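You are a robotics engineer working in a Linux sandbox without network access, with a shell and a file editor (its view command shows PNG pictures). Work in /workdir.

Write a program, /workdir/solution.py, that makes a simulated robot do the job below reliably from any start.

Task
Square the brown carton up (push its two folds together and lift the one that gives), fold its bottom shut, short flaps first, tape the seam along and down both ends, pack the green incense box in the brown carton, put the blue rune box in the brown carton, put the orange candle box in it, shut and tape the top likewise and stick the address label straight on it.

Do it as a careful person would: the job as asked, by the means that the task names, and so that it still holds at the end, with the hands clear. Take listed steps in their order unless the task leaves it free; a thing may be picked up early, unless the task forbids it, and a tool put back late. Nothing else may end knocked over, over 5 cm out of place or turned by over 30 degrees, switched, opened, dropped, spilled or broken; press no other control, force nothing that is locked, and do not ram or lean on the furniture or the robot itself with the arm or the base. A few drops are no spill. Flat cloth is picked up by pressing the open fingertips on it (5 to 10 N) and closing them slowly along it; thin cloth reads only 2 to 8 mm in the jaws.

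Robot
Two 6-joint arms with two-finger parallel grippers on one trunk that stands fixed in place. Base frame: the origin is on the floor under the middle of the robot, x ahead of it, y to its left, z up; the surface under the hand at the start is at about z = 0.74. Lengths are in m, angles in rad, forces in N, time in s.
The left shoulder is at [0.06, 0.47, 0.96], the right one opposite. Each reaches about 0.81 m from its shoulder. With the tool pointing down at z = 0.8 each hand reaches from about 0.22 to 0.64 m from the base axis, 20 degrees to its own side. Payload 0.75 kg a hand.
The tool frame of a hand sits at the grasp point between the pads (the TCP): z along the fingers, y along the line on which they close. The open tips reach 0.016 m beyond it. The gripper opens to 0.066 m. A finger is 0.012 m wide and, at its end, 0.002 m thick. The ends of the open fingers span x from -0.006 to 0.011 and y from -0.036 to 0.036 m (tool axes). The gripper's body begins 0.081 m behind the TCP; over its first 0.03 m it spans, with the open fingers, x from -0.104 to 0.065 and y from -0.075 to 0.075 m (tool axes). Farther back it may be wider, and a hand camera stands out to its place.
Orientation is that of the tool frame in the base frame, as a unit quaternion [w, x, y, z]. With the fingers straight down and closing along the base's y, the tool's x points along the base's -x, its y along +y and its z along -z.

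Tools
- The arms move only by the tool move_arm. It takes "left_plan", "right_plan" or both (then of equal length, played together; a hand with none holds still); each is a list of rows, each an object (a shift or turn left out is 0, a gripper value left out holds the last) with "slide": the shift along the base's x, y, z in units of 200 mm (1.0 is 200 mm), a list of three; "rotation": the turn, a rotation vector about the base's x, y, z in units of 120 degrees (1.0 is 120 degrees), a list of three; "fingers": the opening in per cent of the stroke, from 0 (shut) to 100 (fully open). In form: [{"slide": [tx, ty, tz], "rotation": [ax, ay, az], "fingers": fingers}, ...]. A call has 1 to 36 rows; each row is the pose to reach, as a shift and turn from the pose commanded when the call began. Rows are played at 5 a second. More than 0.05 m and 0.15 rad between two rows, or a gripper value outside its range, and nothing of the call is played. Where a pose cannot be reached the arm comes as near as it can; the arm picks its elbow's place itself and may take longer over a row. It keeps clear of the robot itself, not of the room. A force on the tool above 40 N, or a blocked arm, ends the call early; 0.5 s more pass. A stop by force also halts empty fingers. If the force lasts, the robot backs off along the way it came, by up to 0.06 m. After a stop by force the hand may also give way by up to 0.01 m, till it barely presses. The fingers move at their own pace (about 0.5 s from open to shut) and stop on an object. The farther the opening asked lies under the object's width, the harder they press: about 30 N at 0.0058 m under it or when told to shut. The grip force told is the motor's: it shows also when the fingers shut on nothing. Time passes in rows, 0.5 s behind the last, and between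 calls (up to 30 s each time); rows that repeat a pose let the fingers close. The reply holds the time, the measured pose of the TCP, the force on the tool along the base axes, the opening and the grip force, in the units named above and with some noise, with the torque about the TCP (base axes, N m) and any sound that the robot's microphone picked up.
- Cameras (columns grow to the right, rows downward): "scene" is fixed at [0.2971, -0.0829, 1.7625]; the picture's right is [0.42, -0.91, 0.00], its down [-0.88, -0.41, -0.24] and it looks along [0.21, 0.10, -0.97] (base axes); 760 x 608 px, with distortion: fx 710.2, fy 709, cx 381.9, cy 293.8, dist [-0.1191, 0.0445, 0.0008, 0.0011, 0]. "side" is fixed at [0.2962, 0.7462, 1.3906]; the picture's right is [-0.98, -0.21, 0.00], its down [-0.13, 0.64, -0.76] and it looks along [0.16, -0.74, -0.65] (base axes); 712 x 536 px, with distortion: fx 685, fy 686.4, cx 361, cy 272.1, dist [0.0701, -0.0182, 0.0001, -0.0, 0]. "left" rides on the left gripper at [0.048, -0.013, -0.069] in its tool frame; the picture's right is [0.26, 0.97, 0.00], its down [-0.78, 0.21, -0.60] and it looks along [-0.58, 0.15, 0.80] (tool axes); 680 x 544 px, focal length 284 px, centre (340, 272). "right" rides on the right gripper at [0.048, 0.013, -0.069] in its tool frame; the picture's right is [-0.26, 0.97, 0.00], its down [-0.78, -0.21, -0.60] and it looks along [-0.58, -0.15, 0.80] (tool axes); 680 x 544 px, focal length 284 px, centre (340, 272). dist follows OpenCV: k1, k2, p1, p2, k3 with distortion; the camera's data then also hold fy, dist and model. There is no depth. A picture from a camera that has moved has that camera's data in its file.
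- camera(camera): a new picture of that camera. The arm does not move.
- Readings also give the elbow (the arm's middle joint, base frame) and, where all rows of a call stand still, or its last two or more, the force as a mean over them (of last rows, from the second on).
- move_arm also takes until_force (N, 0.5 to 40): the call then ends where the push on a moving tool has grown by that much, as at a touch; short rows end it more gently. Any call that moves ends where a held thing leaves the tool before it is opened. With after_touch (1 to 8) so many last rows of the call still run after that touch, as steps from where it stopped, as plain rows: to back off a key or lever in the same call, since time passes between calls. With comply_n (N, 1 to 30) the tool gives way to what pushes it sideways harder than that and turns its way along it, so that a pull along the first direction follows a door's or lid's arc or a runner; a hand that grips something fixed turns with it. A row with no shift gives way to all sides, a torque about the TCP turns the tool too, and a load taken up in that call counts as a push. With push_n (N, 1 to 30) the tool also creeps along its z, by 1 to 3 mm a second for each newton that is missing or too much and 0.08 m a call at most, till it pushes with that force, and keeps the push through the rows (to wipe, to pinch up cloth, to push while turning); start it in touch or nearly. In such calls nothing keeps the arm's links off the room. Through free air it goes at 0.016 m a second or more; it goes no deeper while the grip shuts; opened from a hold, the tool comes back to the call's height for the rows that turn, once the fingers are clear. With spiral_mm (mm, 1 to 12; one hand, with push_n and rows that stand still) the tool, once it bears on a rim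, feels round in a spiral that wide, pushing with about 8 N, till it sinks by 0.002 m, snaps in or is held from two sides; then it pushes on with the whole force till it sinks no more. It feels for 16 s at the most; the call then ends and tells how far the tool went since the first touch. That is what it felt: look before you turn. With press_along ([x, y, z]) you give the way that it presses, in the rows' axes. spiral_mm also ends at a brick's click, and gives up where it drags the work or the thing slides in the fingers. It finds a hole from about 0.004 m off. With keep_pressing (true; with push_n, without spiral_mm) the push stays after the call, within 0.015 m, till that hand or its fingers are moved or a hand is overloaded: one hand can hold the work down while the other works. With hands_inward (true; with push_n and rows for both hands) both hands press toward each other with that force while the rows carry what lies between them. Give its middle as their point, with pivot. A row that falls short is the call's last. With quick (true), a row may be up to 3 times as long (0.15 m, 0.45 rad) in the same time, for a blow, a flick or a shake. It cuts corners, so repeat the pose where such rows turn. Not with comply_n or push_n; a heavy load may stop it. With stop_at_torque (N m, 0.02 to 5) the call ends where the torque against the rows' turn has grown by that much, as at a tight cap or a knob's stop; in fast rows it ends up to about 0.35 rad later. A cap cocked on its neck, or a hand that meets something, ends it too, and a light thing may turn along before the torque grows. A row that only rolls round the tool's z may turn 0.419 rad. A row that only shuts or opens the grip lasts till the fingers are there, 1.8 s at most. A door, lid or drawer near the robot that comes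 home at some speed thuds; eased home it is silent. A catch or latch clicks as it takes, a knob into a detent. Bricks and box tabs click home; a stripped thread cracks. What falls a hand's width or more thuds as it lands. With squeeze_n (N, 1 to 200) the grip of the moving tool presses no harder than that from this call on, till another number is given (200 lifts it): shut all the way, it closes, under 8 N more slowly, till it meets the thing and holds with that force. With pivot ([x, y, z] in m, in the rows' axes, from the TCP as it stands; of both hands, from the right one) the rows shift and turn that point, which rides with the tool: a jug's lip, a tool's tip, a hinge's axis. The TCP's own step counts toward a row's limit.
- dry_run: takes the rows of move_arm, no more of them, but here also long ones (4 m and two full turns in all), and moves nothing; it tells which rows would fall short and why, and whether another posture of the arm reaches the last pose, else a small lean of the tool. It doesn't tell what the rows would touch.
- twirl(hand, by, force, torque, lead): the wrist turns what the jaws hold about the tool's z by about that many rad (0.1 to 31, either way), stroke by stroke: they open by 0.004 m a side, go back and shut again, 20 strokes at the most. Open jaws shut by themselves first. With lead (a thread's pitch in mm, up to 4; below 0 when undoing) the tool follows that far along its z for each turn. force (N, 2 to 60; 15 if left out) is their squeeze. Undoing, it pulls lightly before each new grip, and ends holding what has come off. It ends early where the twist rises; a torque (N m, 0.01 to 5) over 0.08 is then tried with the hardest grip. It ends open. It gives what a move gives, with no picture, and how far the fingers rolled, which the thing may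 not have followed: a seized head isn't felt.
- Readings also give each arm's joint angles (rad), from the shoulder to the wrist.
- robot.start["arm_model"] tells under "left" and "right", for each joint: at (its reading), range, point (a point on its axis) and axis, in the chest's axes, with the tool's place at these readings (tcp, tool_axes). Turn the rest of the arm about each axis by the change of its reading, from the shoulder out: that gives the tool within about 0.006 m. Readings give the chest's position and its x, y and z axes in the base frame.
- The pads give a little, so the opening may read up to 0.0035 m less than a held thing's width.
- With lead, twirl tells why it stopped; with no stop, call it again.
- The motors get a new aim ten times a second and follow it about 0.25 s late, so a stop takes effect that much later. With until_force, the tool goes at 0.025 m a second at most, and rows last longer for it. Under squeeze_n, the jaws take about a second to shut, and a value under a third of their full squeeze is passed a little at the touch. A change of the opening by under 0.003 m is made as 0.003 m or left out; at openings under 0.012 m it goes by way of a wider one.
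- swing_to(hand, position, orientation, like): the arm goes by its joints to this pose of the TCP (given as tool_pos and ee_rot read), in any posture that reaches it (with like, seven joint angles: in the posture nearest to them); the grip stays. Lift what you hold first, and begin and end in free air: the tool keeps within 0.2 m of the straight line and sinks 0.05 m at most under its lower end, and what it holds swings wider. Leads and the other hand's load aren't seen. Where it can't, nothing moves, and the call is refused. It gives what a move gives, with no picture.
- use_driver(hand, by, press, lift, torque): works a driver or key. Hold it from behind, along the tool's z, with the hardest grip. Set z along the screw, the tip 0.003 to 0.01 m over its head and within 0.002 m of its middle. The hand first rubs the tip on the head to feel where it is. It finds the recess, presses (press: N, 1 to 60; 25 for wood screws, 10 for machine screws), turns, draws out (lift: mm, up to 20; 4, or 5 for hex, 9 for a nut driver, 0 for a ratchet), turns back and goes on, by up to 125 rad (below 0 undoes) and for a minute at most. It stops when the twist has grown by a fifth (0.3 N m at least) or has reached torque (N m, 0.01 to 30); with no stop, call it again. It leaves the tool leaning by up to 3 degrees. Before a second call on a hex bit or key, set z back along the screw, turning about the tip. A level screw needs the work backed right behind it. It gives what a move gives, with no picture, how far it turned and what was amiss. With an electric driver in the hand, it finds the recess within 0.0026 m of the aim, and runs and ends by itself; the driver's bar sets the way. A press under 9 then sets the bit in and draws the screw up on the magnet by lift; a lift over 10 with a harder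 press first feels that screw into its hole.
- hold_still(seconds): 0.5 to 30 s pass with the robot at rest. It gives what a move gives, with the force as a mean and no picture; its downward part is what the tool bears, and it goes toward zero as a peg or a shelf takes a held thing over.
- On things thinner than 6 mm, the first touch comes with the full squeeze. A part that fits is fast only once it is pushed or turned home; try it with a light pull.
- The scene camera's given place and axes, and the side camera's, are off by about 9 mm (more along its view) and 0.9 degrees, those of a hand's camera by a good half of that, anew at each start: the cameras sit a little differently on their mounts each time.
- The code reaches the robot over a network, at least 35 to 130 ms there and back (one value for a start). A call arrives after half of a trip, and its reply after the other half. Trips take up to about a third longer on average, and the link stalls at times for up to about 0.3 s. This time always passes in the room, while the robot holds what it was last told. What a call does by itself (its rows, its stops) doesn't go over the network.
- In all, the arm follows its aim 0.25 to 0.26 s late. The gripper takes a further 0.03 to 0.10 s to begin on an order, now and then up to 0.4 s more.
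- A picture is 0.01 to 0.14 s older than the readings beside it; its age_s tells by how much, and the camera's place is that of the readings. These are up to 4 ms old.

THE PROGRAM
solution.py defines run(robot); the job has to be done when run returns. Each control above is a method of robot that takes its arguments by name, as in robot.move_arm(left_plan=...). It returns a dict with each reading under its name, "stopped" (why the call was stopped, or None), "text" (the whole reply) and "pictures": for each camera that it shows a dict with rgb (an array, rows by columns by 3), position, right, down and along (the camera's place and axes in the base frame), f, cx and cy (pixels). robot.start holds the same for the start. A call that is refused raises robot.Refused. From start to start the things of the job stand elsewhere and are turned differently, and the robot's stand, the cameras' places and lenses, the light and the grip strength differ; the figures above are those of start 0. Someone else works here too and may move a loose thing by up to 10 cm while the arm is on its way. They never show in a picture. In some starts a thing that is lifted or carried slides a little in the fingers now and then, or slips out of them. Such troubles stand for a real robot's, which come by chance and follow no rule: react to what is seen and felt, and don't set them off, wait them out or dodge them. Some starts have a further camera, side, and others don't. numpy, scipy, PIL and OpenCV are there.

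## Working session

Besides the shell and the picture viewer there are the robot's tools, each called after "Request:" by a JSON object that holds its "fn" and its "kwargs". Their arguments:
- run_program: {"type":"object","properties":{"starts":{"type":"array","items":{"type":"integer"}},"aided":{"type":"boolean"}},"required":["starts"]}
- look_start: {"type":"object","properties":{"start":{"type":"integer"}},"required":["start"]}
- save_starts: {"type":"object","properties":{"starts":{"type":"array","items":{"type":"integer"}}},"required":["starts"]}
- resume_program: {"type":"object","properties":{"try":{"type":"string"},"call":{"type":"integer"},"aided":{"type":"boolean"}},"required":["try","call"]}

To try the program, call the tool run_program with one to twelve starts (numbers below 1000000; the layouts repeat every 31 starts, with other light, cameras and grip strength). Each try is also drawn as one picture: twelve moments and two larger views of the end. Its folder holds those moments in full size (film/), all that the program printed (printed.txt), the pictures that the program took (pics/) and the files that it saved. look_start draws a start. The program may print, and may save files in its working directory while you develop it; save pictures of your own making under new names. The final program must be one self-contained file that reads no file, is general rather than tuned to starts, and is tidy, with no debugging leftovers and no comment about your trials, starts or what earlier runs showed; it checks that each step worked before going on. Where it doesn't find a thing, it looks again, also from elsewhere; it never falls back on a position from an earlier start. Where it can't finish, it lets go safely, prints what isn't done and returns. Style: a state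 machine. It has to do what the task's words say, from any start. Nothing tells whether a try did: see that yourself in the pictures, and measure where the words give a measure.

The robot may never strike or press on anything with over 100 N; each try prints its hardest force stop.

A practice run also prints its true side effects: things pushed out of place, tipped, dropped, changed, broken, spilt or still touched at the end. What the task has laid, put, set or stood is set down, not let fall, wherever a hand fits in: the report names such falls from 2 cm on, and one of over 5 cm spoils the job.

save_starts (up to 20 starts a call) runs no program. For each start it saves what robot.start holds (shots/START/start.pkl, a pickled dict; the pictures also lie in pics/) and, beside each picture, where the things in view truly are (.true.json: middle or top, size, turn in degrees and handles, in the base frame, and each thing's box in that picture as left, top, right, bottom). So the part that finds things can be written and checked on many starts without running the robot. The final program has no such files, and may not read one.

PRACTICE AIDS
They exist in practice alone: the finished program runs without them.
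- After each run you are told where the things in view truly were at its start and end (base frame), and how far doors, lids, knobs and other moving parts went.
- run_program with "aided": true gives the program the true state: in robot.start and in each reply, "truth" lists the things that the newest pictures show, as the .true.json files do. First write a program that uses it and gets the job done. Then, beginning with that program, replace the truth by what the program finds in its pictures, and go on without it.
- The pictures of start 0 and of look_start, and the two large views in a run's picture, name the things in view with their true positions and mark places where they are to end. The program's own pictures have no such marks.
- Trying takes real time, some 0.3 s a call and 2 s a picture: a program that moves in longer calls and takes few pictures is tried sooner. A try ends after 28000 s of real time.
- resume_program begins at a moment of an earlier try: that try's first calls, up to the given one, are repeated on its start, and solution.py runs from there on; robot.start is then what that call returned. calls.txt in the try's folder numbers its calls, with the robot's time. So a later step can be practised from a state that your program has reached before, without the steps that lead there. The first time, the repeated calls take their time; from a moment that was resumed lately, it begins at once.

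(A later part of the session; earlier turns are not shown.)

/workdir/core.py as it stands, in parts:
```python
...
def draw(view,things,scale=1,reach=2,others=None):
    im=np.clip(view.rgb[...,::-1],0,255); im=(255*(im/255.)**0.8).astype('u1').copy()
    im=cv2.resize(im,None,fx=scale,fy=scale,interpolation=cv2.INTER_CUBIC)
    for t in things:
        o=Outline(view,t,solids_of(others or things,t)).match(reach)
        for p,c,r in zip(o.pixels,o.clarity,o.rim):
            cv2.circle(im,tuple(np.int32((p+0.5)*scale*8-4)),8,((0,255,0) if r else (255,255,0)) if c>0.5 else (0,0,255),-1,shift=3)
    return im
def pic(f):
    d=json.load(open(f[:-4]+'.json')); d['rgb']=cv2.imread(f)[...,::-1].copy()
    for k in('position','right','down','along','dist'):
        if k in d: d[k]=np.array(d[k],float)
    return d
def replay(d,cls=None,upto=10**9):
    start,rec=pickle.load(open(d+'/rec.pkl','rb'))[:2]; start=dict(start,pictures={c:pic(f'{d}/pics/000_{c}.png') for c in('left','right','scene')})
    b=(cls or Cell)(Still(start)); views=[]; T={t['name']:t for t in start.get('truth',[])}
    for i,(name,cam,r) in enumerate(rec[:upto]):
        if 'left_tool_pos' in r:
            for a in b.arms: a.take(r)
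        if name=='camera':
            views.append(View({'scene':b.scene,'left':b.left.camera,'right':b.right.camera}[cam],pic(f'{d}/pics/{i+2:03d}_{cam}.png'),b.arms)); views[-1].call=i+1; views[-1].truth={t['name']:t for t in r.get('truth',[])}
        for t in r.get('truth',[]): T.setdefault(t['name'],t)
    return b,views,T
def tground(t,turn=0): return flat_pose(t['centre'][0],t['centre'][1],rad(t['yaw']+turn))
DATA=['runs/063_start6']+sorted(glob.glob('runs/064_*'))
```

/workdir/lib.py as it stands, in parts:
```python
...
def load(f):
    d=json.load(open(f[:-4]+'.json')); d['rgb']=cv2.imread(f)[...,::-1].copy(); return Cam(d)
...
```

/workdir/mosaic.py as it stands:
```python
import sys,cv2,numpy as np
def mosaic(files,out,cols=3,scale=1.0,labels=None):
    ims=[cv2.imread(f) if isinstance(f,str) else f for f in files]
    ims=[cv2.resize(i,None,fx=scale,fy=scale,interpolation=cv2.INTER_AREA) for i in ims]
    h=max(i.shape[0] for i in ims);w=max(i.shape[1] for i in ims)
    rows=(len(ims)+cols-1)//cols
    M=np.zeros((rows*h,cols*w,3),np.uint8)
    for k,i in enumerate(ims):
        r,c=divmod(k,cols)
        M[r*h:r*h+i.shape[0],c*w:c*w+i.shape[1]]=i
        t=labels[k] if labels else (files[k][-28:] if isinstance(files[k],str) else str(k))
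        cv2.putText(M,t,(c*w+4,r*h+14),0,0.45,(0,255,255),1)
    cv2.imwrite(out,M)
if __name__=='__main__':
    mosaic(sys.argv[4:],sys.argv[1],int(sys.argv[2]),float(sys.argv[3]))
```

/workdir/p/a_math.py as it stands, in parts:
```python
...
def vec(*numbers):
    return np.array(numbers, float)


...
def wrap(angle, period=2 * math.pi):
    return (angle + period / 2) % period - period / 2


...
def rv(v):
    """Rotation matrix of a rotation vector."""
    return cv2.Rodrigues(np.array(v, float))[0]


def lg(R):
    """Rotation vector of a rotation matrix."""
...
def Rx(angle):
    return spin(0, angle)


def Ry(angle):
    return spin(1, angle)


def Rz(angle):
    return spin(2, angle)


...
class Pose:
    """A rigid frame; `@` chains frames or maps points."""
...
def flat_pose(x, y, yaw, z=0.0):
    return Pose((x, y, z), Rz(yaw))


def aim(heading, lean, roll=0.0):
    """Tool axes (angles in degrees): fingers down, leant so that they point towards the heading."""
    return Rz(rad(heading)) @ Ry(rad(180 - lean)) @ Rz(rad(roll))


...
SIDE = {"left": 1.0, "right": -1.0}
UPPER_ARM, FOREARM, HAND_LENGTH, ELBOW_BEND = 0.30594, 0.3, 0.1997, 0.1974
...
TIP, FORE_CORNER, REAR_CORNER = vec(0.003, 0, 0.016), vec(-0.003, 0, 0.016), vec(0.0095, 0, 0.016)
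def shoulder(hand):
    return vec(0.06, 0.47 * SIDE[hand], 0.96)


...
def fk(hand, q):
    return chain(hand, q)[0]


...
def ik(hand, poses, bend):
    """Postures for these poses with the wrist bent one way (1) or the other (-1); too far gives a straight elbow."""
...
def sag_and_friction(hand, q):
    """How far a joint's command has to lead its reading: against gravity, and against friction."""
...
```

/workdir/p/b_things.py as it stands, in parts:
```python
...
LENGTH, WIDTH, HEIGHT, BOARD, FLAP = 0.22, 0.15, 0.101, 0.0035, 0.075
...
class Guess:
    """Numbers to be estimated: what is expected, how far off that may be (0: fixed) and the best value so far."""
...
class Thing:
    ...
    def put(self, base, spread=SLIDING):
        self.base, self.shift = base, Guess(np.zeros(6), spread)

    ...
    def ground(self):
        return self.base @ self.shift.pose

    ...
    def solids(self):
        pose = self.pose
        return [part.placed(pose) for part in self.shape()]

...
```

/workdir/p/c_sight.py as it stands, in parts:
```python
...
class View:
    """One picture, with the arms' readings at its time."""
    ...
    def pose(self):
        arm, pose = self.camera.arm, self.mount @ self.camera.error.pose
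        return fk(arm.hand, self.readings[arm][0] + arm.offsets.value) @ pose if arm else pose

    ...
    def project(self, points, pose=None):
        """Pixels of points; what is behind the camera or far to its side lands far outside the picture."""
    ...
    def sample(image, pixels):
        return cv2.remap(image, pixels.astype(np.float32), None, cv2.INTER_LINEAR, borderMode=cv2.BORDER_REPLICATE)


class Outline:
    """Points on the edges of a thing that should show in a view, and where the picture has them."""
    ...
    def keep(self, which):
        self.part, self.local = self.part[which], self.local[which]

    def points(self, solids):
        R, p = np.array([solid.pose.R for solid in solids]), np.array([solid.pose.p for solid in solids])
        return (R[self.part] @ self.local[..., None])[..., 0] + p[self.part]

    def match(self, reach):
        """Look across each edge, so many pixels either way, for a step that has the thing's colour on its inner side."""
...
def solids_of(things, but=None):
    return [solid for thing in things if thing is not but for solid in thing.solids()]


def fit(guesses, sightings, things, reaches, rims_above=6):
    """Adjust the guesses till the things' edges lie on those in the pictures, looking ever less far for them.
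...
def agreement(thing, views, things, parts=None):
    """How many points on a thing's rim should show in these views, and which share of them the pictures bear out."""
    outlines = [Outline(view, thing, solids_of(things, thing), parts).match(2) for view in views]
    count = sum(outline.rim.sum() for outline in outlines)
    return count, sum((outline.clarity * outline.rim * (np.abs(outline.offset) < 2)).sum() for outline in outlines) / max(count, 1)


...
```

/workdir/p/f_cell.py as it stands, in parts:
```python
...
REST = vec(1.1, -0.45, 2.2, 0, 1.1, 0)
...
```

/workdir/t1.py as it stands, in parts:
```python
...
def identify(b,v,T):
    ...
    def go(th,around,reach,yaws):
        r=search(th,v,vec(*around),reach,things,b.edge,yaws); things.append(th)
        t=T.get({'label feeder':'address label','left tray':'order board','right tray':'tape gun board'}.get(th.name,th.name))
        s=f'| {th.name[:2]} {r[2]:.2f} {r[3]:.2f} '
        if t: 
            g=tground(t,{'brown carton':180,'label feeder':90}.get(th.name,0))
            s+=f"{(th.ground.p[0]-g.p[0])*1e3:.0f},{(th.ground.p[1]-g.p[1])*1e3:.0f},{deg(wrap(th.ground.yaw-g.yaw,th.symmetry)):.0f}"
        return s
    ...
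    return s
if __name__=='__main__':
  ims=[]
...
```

View /workdir/v/m.png

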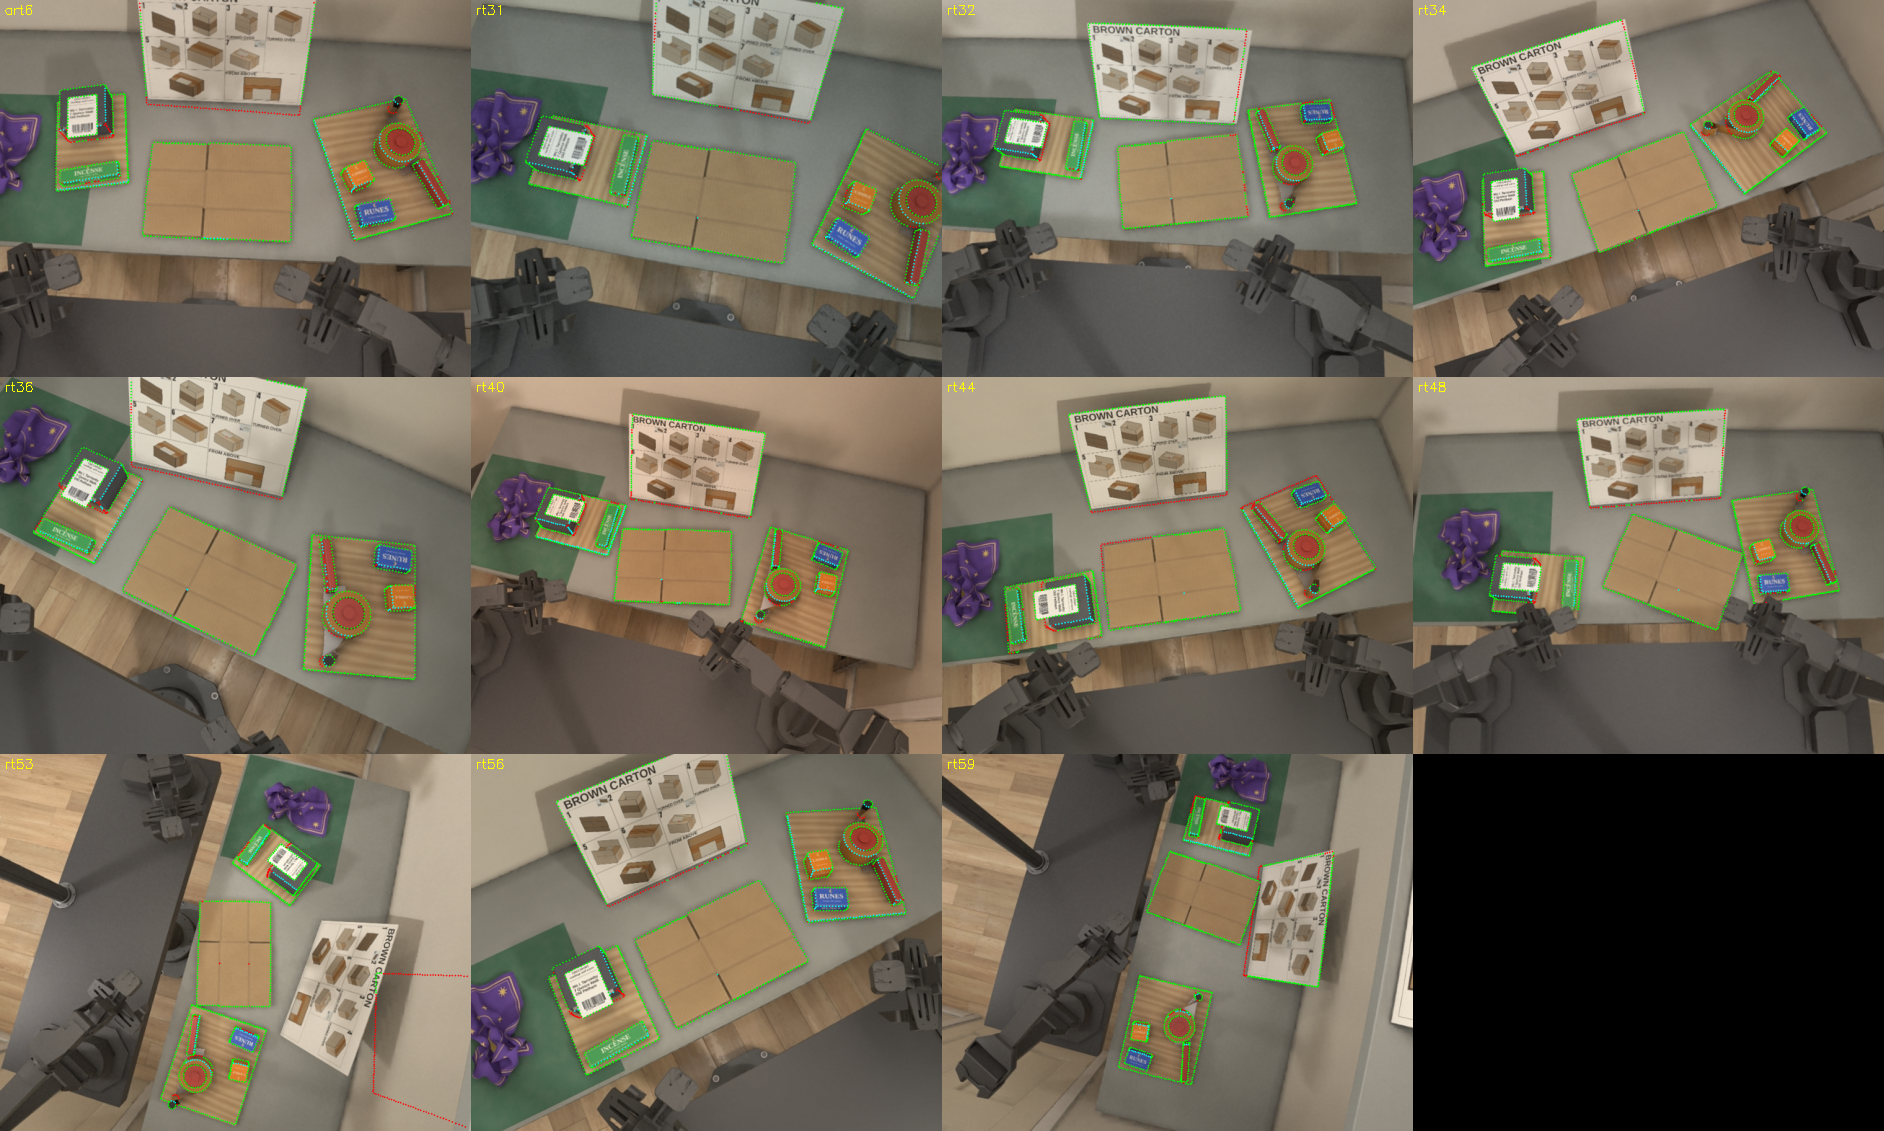

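```bash
cd /workdir; cat > t2.py <<'E'
exec(open('/workdir/t1.py').read().split("if __name__")[0])
def sightings(views,things,all_):
    out=[]
    for v in views:
        for t in things:
            if Outline(v,t,solids_of(all_,t),step=0.016).rim.sum()>=6: out.append((v,t))
    return out
def guesses(views,things): return list({id(g):g for x in list(views)+list(things) for g in x.guesses()}.values())
def slot(c,v):
    pts=c.pose@np.array([[(-0.04+dx,WIDTH/2-0.012,s*z) for s in(1,-1) for z in np.linspace(0.06,0.115,8)] for dx in np.arange(-0.012,0.0121,0.001)])
    l=View.sample(v.light,v.project(pts)).mean(1); return 1-l.min()/np.median(l)
def flip(c): c.put(c.ground@flat_pose(-0.15,0,math.pi))
def calibrate(b,V,marks):
    used=V[:1]
    for a in b.arms:
        mine=[v for v in V if v.camera.arm is a]
        for k,v in enumerate(mine):
            used.append(v)
            if k in(0,1,3,5): fit(guesses(used,marks),sightings(used,marks,b.things),b.things,{0:(45,30,18,10,6),1:(15,8),3:(15,8,5),5:(12,6)}[k])
    fit(guesses(used,b.things),sightings(used,b.things,b.things),b.things,(8,4,2.5,2))
def tips(b):
    out=[]
    for a in b.arms:
        for p,h,l in(((0.43,0.11,0.75),-90,18),((0.4,0.11,0.8),0,65),((0.43,0.05,0.85),-90,45),((0.5,0.35,0.77),0,10)):
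            q=ik(a.hand,[Pose(vec(*p)*(1,a.side,1),aim(h*a.side,l))],1)[0]; out.append(fk(a.hand,q+a.offsets.value)@TIP)
    return np.array(out)
if __name__=='__main__':
  for d in [DATA[int(i)] for i in sys.argv[1:]]:
    t0=time.process_time(); b,V,T=replay(d); v=V[0]; identify(b,v,T)
    s0=slot(b.carton,v); flip(b.carton); s1=slot(b.carton,v)
    if s0>s1: flip(b.carton)
    b.things.remove(b.leaflet)
    calibrate(b,V,[b.carton]+b.boxes+[b.feeder]); t1=time.process_time()-t0
    s=f'{d[-2:]} slot {s0:.2f} {s1:.2f} '; P=tips(b); O=[np.degrees(a.offsets.value).round(1) for a in b.arms]
    ag=[agreement(b.carton,[x],b.things)[1] for x in V[1:]]
    for th in [b.carton]+b.boxes+[b.feeder]:
        g=tground(T[{'label feeder':'address label'}.get(th.name,th.name)],{'brown carton':180,'label feeder':90}.get(th.name,0))
        s+=f"| {(th.ground.p[0]-g.p[0])*1e3:.1f},{(th.ground.p[1]-g.p[1])*1e3:.1f}"
        th.put(Pose(g.p,th.ground.R),(0.0004,0.0004,0,0,0,0.01))
    fit(guesses(V,b.things),sightings(V,b.things,b.things),b.things,(6,3,2))
    print(s,'%.0fs'%t1,*O); print('    tip err',' '.join(str(e) for e in ((P-tips(b))*1e3).round().astype(int)),'agree',np.round(np.sort(ag)[[0,1,4,10]],2))
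    if len(sys.argv)==2: mosaic([draw(x,b.things) for x in V[1:]][::2][:9],'v/m.png',3,0.9)
E
(python3 t2.py 0 1 2 3 4 > /tmp/a.txt &  python3 t2.py 5 6 7 8 9 10 > /tmp/b.txt; wait); cat /tmp/a.txt /tmp/b.txt
```

```text
Traceback (most recent call last):
  File "/workdir/t2.py", line 29, in <module>
    t0=time.process_time(); b,V,T=replay(d); v=V[0]; identify(b,v,T)
                                  ~~~~~~^^^
  File "<string>", line 35, in replay
  File "<string>", line 24, in pic
FileNotFoundError: [Errno 2] No such file or directory: 'runs/063_start6/pics/012_left.json'
Traceback (most recent call last):
  File "/workdir/t2.py", line 29, in <module>
    t0=time.process_time(); b,V,T=replay(d); v=V[0]; identify(b,v,T)
                                  ~~~~~~^^^
  File "<string>", line 35, in replay
  File "<string>", line 24, in pic
FileNotFoundError: [Errno 2] No such file or directory: 'runs/064_start40/pics/012_left.json'
```

```bash
cd /workdir; python3 - <<'E'
s=open('core.py').read()
s=s.replace("views=[]; T=","views=[]; files=[f for f in sorted(glob.glob(d+'/pics/*.png'),key=lambda f:int(f.split('/')[-1].split('_')[0])) if '/000_' not in f]; T=")
s=s.replace("pic(f'{d}/pics/{i+2:03d}_{cam}.png')","pic(files[len(views)])")
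open('core.py','w').write(s)
E
sed -n 5,16p runs/063_start6/calls.txt | tr '\n' ';'
export OMP_NUM_THREADS=1 OPENBLAS_NUM_THREADS=1
(python3 t2.py 0 1 2 3 4 > /tmp/a.txt &  python3 t2.py 5 6 7 8 9 10 > /tmp/b.txt; wait); cat /tmp/a.txt /tmp/b.txt
```

```text
5 8.9 s camera;6 11.8 s move_arm;7 11.9 s camera;8 13.5 s move_arm;9 13.5 s camera;10 15.0 s move_arm;11 15.0 s camera;12 18.8 s move_arm;13 18.9 s camera;14 22.3 s move_arm;15 22.4 s camera;16 25.7 s move_arm;t6 slot 0.48 0.01 | -0.2,0.1| 0.6,0.6| -1.9,-0.4| -1.6,-1.3| -0.0,0.2 19s [ 1.4  0.3 -0.6 -3.6  0.3 -1.4] [ 0.3  0.1  0.2 -1.6  0.3 -5.6]
    tip err [0 0 0] [0 0 0] [0 0 0] [0 0 0] [ 0 -1  1] [ 0 -1  1] [ 0 -1  1] [-1  0  1] agree [0.68 0.73 0.9  0.94]
31 slot 0.52 0.01 | -3.3,0.7| -3.8,1.1| -3.7,1.1| -3.4,0.7| -3.5,0.9 19s [-0.1  0.2 -0.3 -0.   1.3 -2.4] [-0.3  0.3 -0.1  0.5  1.1  2.9]
    tip err [-2  0  2] [-2  1  2] [-3  0  2] [-3  0  2] [-3  1  1] [-2  1  1] [-3  1  1] [-2  2  1] agree [0.58 0.78 0.88 0.94]
32 slot 0.38 0.01 | 1.3,3.2| -2.0,4.2| 7.9,5.0| 7.8,3.3| -4.0,4.4 19s [-1.4 -0.7  0.4  2.2  0.7  0.7] [ 1.4  0.5 -0.6 -2.8 -1.6  0.2]
    tip err [1 4 3] [1 5 2] [1 4 3] [-2  3  3] [ 0  3 -3] [-1  4 -2] [ 0  3 -3] [ 3  3 -2] agree [0.   0.5  0.76 0.9 ]
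34 slot 0.50 0.01 | -5.4,1.1| -4.6,2.5| -7.9,0.6| -8.5,0.8| -3.0,1.8 17s [ 1.1  0.1  0.5 -2.9  0.1  1.8] [-0.9 -0.2  0.   2.3  2.5  0.4]
    tip err [-1  0  0] [0 0 1] [-1  0  0] [-1  0  0] [-2  1  0] [-1  1  0] [-2  1  0] [-1  2  0] agree [0.   0.4  0.61 0.76]
36 slot 0.57 0.01 | -0.4,7.1| -5.1,5.5| 5.9,9.7| 5.2,9.3| -5.8,8.1 19s [-1.8  0.2 -0.2  2.1  2.5  2.4] [-0.8 -0.3  0.1  4.2 -1.2  1. ]
    tip err [1 4 2] [2 6 2] [1 4 2] [-2  4  2] [0 3 1] [-2  4  0] [0 3 1] [2 3 1] agree [0.39 0.66 0.81 0.89]
40 slot 0.39 0.01 | 5.9,2.8| 6.3,3.5| 5.5,1.1| 5.6,0.6| 6.8,2.9 18s [ 1.2  0.8 -0.7 -4.4 -1.5  0.7] [ 0.6  0.4 -0.4 -1.2 -1.8 -0.1]
    tip err [ 4  3 -1] [ 3  2 -1] [ 4  3 -1] [ 2  3 -1] [3 0 0] [ 2  1 -1] [4 0 0] [ 3 -1  0] agree [0.   0.5  0.79 0.89]
44 slot 0.01 0.45 | -0.3,0.8| -3.0,0.6| 3.0,2.6| 3.1,2.0| -2.5,1.2 19s [-0.5  0.1 -0.5  0.6  2.3  1.8] [ 0.3 -0.1 -0.1 -0.1 -0.6 -1.6]
    tip err [-1  1  1] [0 1 1] [-1  1  1] [-2  1  1] [ 0  1 -1] [ 0  2 -1] [ 0  2 -1] [ 1  1 -1] agree [0.   0.72 0.82 0.91]
48 slot 0.01 0.44 | 1.4,-1.5| 3.7,-1.0| -1.7,-1.1| -1.6,-1.9| 4.7,-1.1 18s [ 0.7 -0.4 -0.1 -0.6 -1.2 -3. ] [-1.  -0.1 -0.5  1.8  2.  -1. ]
    tip err [ 1 -1 -1] [ 1 -1 -1] [ 2 -1 -1] [ 2  0 -1] [ 1 -1  1] [ 1 -2  1] [ 1 -1  1] [ 0 -1  0] agree [0.63 0.73 0.85 0.9 ]
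53 slot 0.44 0.00 | 5.0,-3.2| 6.9,-2.6| 2.7,-4.8| 2.4,-4.9| 7.1,-3.6 19s [-0.8  0.  -0.4  3.2 -1.4 -2.6] [ 0.   0.4 -0.2 -1.6 -0.   0.3]
    tip err [ 4  0 -3] [ 2 -1 -3] [ 5  0 -2] [ 4  1 -2] [ 4 -4 -2] [ 4 -4 -2] [ 5 -4 -2] [ 2 -4 -2] agree [0.56 0.83 0.87 0.92]
56 slot 0.53 0.01 | 0.2,0.8| -0.7,2.0| 0.5,0.5| 0.5,0.5| -0.1,2.6 18s [ 1.1  0.5 -0.7 -3.7  0.9  0.7] [ 0.7  0.3 -0.2 -1.5 -0.4  0.7]
    tip err [0 1 1] [0 1 1] [0 1 1] [-1  1  1] [0 1 0] [0 1 0] [0 1 0] [1 1 0] agree [0.74 0.84 0.89 0.94]
59 slot 0.47 0.00 | -1.0,0.3| -5.6,0.4| 5.1,-1.0| 3.5,-1.0| -5.0,2.9 19s [-1.3  0.1 -0.6  2.1  3.1 -1.1] [ 1.3  0.4 -0.2 -2.3 -1.1  0.7]
    tip err [-1  1 -1] [0 1 0] [-1  1 -1] [-1  0 -1] [-2  2  0] [-2  2  0] [-3  2 -1] [-1  2  0] agree [0.   0.   0.6  0.91]
```

```bash
cd /workdir; cat > t3.py <<'E'
exec(open('/workdir/t2.py').read().split("if __name__")[0])
out={}
for d in [DATA[int(i)] for i in sys.argv[2:]]:
    b,V,T=replay(d); v=V[0]; identify(b,v,T)
    s0=slot(b.carton,v); flip(b.carton); s1=slot(b.carton,v)
    if s0>s1: flip(b.carton)
    b.things.remove(b.leaflet); marks=[b.carton]+b.boxes+[b.feeder]
    calibrate(b,V,marks)
    for th in marks:
        g=tground(T[{'label feeder':'address label'}.get(th.name,th.name)],{'brown carton':180,'label feeder':90}.get(th.name,0))
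        old=th.ground; th.put(Pose(g.p,Rz(old.yaw+wrap(g.yaw-old.yaw,math.pi/2))),(0.0003,0.0003,0,0,0,0.005))
    fit(guesses(V,b.things),sightings(V,b.things,b.things),b.things,(15,10,6,6,4,3,2))
    rows=[]
    for x in V[1:]:
        a=x.camera.arm; keep=x.camera.error; P0=x.pose; x.camera.error=Guess(keep.value,(0.01,0.01,0.01,0.03,0.03,0.03))
        S=sightings([x],b.things,b.things); fit([x.camera.error],S,b.things,(10,6,4,2,2)); P1=x.pose
        O=[Outline(x,t,solids_of(b.things,t)).match(2) for _,t in S]
        pts=np.vstack([o.points(o.thing.solids())[o.clarity>0.5] for o in O]); nrm=np.vstack([o.normal[o.clarity>0.5] for o in O]); px=np.vstack([(o.pixels+o.normal*o.offset[:,None])[o.clarity>0.5] for o in O])
        name=np.concatenate([[o.thing.name]*int((o.clarity>0.5).sum()) for o in O])
        x.camera.error=keep; rows.append(dict(hand=a.hand,q=x.readings[a][0],mount=(x.mount.p,x.mount.R),pts=pts,nrm=nrm,px=px,name=name,f=x.focal,c=x.centre,P1=(P1.p,P1.R)))
        e0=((x.project(pts,P0)-px)*nrm).sum(1); e1=((x.project(pts,P1)-px)*nrm).sum(1)
        if len(sys.argv)<5: print(a.hand[0],np.degrees(x.readings[a][0]).round(),len(pts),'rms %.2f %.2f'%(e0.std(),e1.std()),((P1.p-P0.p)*1e3).round(1),np.degrees(lg(P1.R@P0.R.T)).round(2))
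    out[d]=rows
    if len(sys.argv)==3: mosaic([draw(x,b.things) for x in V[1:]][::2][:9],'v/m.png',3,0.9)
pickle.dump(out,open(sys.argv[1],'wb'))
E
export OMP_NUM_THREADS=1 OPENBLAS_NUM_THREADS=1
python3 t3.py /tmp/x.pkl 4
```

```text
Traceback (most recent call last):
  File "/workdir/t3.py", line 1, in <module>
    exec(open('/workdir/t2.py').read().split("if __name__")[0])
    ~~~~^^^^^^^^^^^^^^^^^^^^^^^^^^^^^^^^^^^^^^^^^^^^^^^^^^^^^^^
  File "<string>", line 1
    exec(open('/workdir/t1.py').read().split("
                                             ^
SyntaxError: unterminated string literal (detected at line 1)
```

View /workdir/v/m.png

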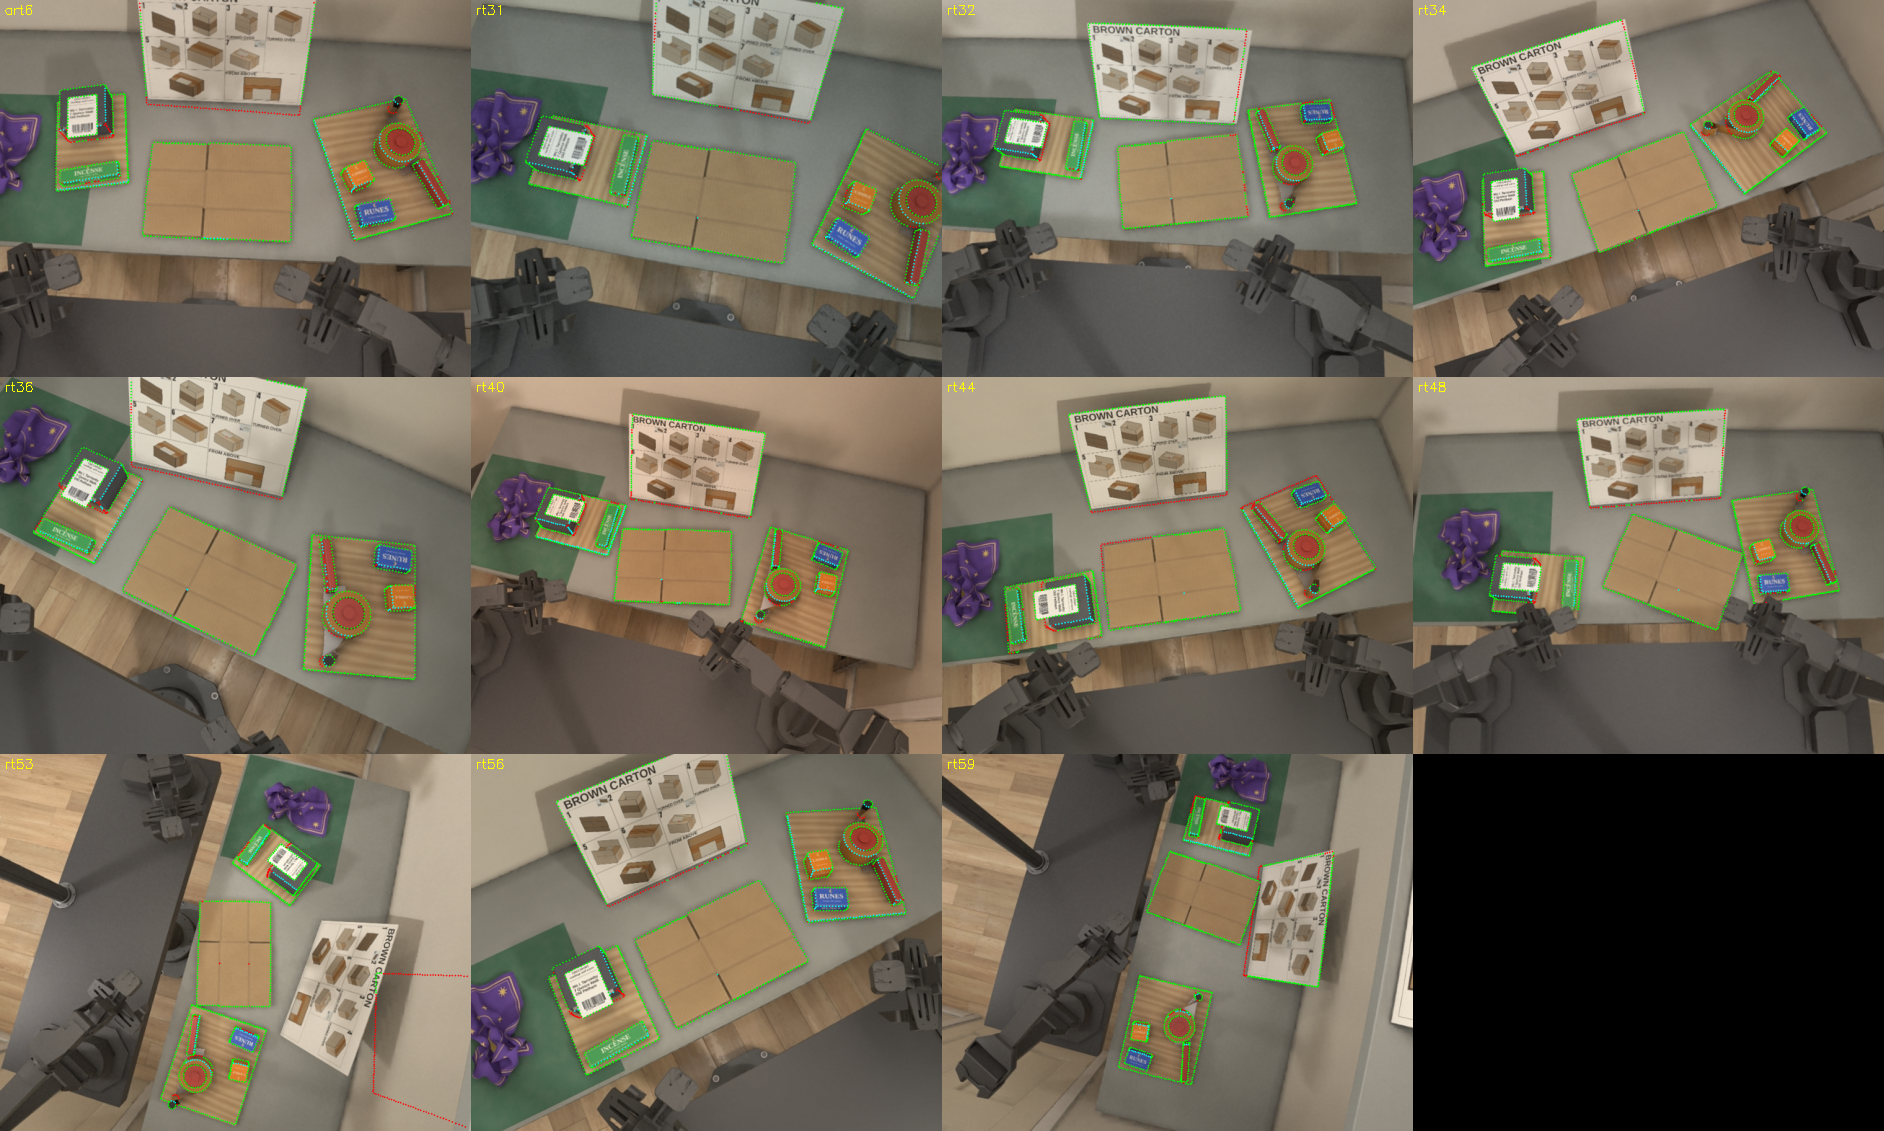

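```bash
cd /workdir; rm v/m.png; sed -i '1s/.*/exec(open("\/workdir\/t2.py").read().rsplit("if __name__",1)[0])/' t3.py
export OMP_NUM_THREADS=1 OPENBLAS_NUM_THREADS=1
python3 t3.py /tmp/x.pkl 4
```

```text
l [ 64.  21.  97. -33.  48.  73.] 288 rms 2.03 0.85 [3.6 2.  1.5] [-0.08  0.71 -0.04]
l [47. 51. 31.  0. 99. 27.] 221 rms 1.38 0.99 [ 3.8 -0.3  1.5] [ 0.1   0.65 -0.12]
l [45. 47. 37.  0. 96. -5.] 326 rms 0.75 0.76 [-0.2 -0.9  0.3] [ 0.07 -0.08  0.  ]
l [  40.   35.   61.    2.   74. -100.] 301 rms 0.98 0.77 [ 2.9  1.  -0.5] [-0.16  0.45 -0.08]
l [ 43.  10. 114.   8.  26. -13.] 444 rms 1.22 0.92 [-0.2 -0.8 -0.6] [-0.12  0.31  0.24]
l [48. 37. 56.  0. 76. 88.] 296 rms 0.88 0.72 [-0.9 -0.5 -0.6] [ 0.02 -0.13 -0.17]
l [ 24.  18. 106.  44.  44. -85.] 445 rms 1.13 0.61 [ 0.7 -1.3 -1.3] [-0.27  0.61  0.14]
l [ 43.  49.  33.  -0.  97. -47.] 543 rms 0.86 0.78 [2.3 1.3 0.6] [-0.14  0.35 -0.13]
l [ 13.   1. 112.  -0.  67. -20.] 353 rms 1.15 0.80 [ 2.3 -1.9  0.3] [0.16 0.45 0.09]
l [ 11.   3. 107.  -1.  50.   1.] 251 rms 2.89 0.87 [ 3.2 -2.2  0.7] [-0.09  0.57 -0.03]
r [ 64.  22.  96. -33.  48.  73.] 243 rms 3.38 0.83 [-3.8  2.5  1.1] [ 0.2  -0.37  0.07]
r [ 47.  53.  27.  -0. 100.  27.] 212 rms 1.96 1.02 [-0.7 -0.   0.8] [-0.12  0.27 -0.42]
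r [45. 49. 33.  0. 97. -5.] 275 rms 1.42 0.89 [-3.5  0.3 -0.3] [ 0.07 -0.16 -0.34]
r [ 41.  36.  60.   2.  75. -99.] 270 rms 1.34 0.82 [-6.5 -5.2 -0.2] [ 0.52 -0.8  -0.4 ]
r [ 43.  11. 113.   8.  26. -13.] 357 rms 3.04 0.92 [-3.8  4.4  3. ] [-0.34 -0.48 -0.31]
r [48. 38. 55.  0. 77. 88.] 401 rms 0.91 0.89 [ 0.6 -0.9  0.7] [ 0.14  0.07 -0.03]
r [ 24.  19. 105.  44.  43. -85.] 386 rms 1.21 0.72 [-6.4  2.5  1.1] [-0.36 -0.6  -0.59]
r [ 43.  50.  32.   0.  98. -47.] 430 rms 1.33 0.76 [-8.2  0.  -0.6] [ 0.03 -0.89 -0.49]
r [  1.  37.  63.  10.  62. -28.] 119 rms 0.94 0.76 [0.3 0.4 3.1] [-0.21  0.46 -0.22]
r [ -3.  18.  92.  11.  52. -32.] 199 rms 2.20 0.81 [-0.6  2.1  0.8] [-0.85 -0.21 -0.27]
r [ 11.   4. 112.  13.  46. -35.] 282 rms 1.64 0.96 [-2.4  0.7  2.6] [-0.41 -0.24 -0.11]
```

View /workdir/v/m.png

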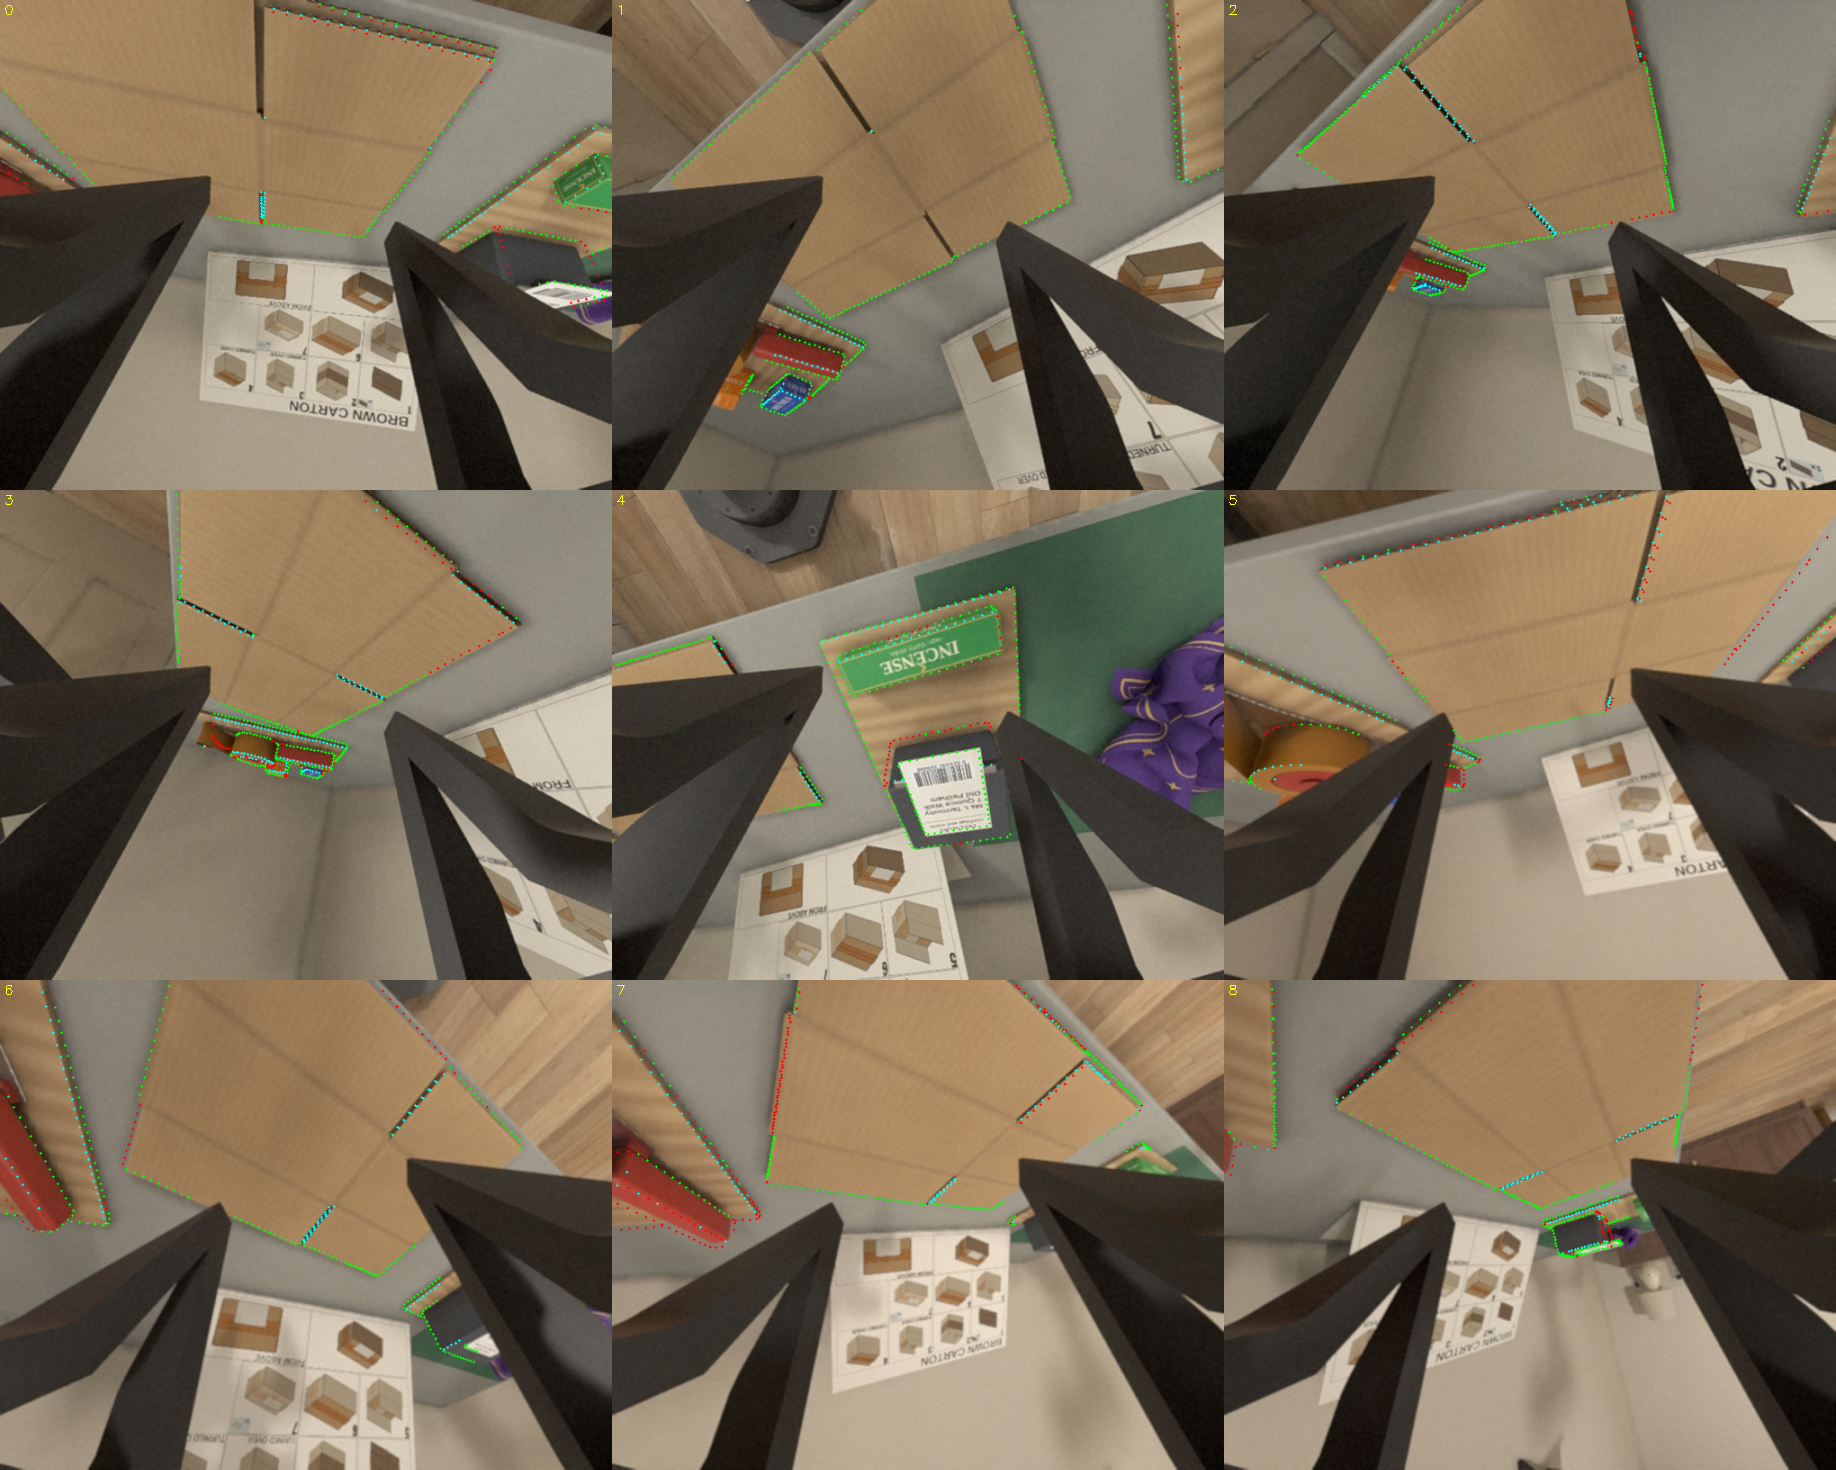

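```bash
cd /workdir; export OMP_NUM_THREADS=1 OPENBLAS_NUM_THREADS=1
(python3 t3.py /tmp/x1.pkl 0 1 2 3 4 &  python3 t3.py /tmp/x2.pkl 5 6 7 8 9 10; wait)
cat > t4.py <<'E'
exec(open('/workdir/core.py').read())
from scipy.optimize import least_squares
D={**pickle.load(open('/tmp/x1.pkl','rb')),**pickle.load(open('/tmp/x2.pkl','rb'))}
def gtorque(hand,q):
    sag,_=sag_and_friction(hand,q); return -(sag*1e3-vec(0,-1.85,0.9,0,-1.0,0))/vec(1,2.85,2.9,16,7,1)
def fkx(hand,q,P):
    m=-SIDE[hand]; L=P.get('len',np.zeros(3)); B=P.get('base',np.zeros(5)); A=P.get('axes',np.zeros(4))
    R=rv((B[3],B[4],0))@Rz(m*q[0])@Rx(A[0])@Ry(q[1]+ELBOW_BEND); e=shoulder(hand)+B[:3]+R[:,2]*(UPPER_ARM+L[0])
    R=R@Rz(A[1])@Rx(A[2])@Ry(q[2]-ELBOW_BEND); w=e+R[:,2]*(FOREARM+L[1])
    R=R@Rz(m*q[3])@Rx(A[3])@Ry(q[4])@Rz(m*q[5]); return Pose(w+R[:,2]*(HAND_LENGTH+L[2]),R)
TERMS=dict(off=np.radians([2,2,2,4,3,5.]),mount=vec(.004,.004,.006,.01,.01,.01),grav=vec(1e-9,.005,.005,.03,.02,1e-9),gain=np.full(6,0.02),len=vec(.004,.004,1e-9),base=vec(.004,.004,.004,.01,.01),axes=np.full(4,.01),back=np.full(6,0.005),f=vec(0.01,0.01,0.01))
def solve(rows,terms,show=False):
    sp=np.concatenate([TERMS[t] for t in terms]); hand=rows[0]['hand']; G=[gtorque(hand,r['q']) for r in rows]
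    prev=[REST]+[r['q'] for r in rows[:-1]]; q0=np.mean([r['q'] for r in rows],0)
    def unpack(x):
        P={}; i=0
        for t in terms: n=len(TERMS[t]); P[t]=x[i:i+n]*TERMS[t]; i+=n
        return P
    def res(x,raw=False):
        P=unpack(x); out=[]
        for r,g,pq in zip(rows,G,prev):
            q=r['q']+P['off']+P.get('grav',0)*g+P.get('gain',0)*(r['q']-q0)+P.get('back',0)*np.sign(r['q']-pq)
            C=fkx(hand,q,P)@Pose(*r['mount'])@Pose(P['mount'][:3],rv(P['mount'][3:])); l=(r['pts']-C.p)@C.R; xy=l[:,:2]/l[:,2:]; f=P.get('f',np.zeros(3))
            xy=xy*(1+f[0]+f[1]*(xy**2).sum(1,keepdims=True))
            C1=Pose(*r['P1']); l1=(r['pts']-C1.p)@C1.R
            out.append(((xy-l1[:,:2]/l1[:,2:])*r['f']*r['nrm']).sum(1)[::3])
        e=np.concatenate(out); return e if raw else np.r_[e*0.5,x]
    s=least_squares(res,np.zeros(len(sp)),method='lm'); return res(s.x,True).std(),unpack(s.x)
if __name__=='__main__':
    sets=[[],['grav'],['gain'],['len'],['base'],['axes'],['back'],['f']]
    print(sets)
    for d,rows in D.items():
        for h in('left','right'):
            R=[r for r in rows if r['hand']==h]; print(d[-2:],h[0],' '.join('%.2f'%solve(R,['off','mount']+s)[0] for s in sets))
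E
python3 t4.py
```

```text
[[], ['grav'], ['gain'], ['len'], ['base'], ['axes'], ['back'], ['f']]
t6 l 0.43 0.41 0.40 0.42 0.33 0.41 0.38 0.42
t6 r 0.57 0.48 0.44 0.53 0.49 0.55 0.50 0.56
31 l 0.56 0.44 0.37 0.47 0.37 0.44 0.50 0.53
31 r 0.53 0.48 0.47 0.49 0.40 0.52 0.48 0.52
32 l 0.76 0.57 0.61 0.68 0.62 0.64 0.57 0.72
32 r 1.42 1.21 1.06 1.34 0.82 1.37 1.34 1.38
34 l 1.33 1.25 1.04 1.27 1.14 1.13 0.76 1.28
34 r 1.76 1.61 1.18 1.61 1.05 1.61 1.44 1.71
36 l 0.92 0.80 0.65 0.81 0.41 0.87 0.82 0.89
36 r 1.49 1.23 0.82 1.22 0.73 1.39 1.34 1.48
40 l 1.13 0.92 0.93 0.99 0.48 1.01 1.06 1.11
40 r 1.08 0.83 0.63 0.83 0.51 1.04 0.98 1.05
44 l 0.79 0.66 0.65 0.71 0.43 0.70 0.75 0.76
44 r 0.70 0.64 0.65 0.66 0.56 0.68 0.65 0.69
48 l 0.79 0.69 0.65 0.75 0.54 0.77 0.59 0.79
48 r 0.80 0.75 0.70 0.68 0.49 0.57 0.64 0.80
53 l 1.08 0.88 0.76 0.94 0.57 0.92 1.02 1.08
53 r 0.52 0.51 0.48 0.50 0.40 0.51 0.51 0.52
56 l 0.58 0.57 0.50 0.55 0.45 0.48 0.50 0.57
56 r 0.57 0.55 0.49 0.54 0.33 0.54 0.52 0.57
59 l 1.12 1.08 1.03 1.10 0.88 0.93 1.02 1.11
59 r 0.92 0.88 0.74 0.77 0.67 0.87 0.80 0.88
```

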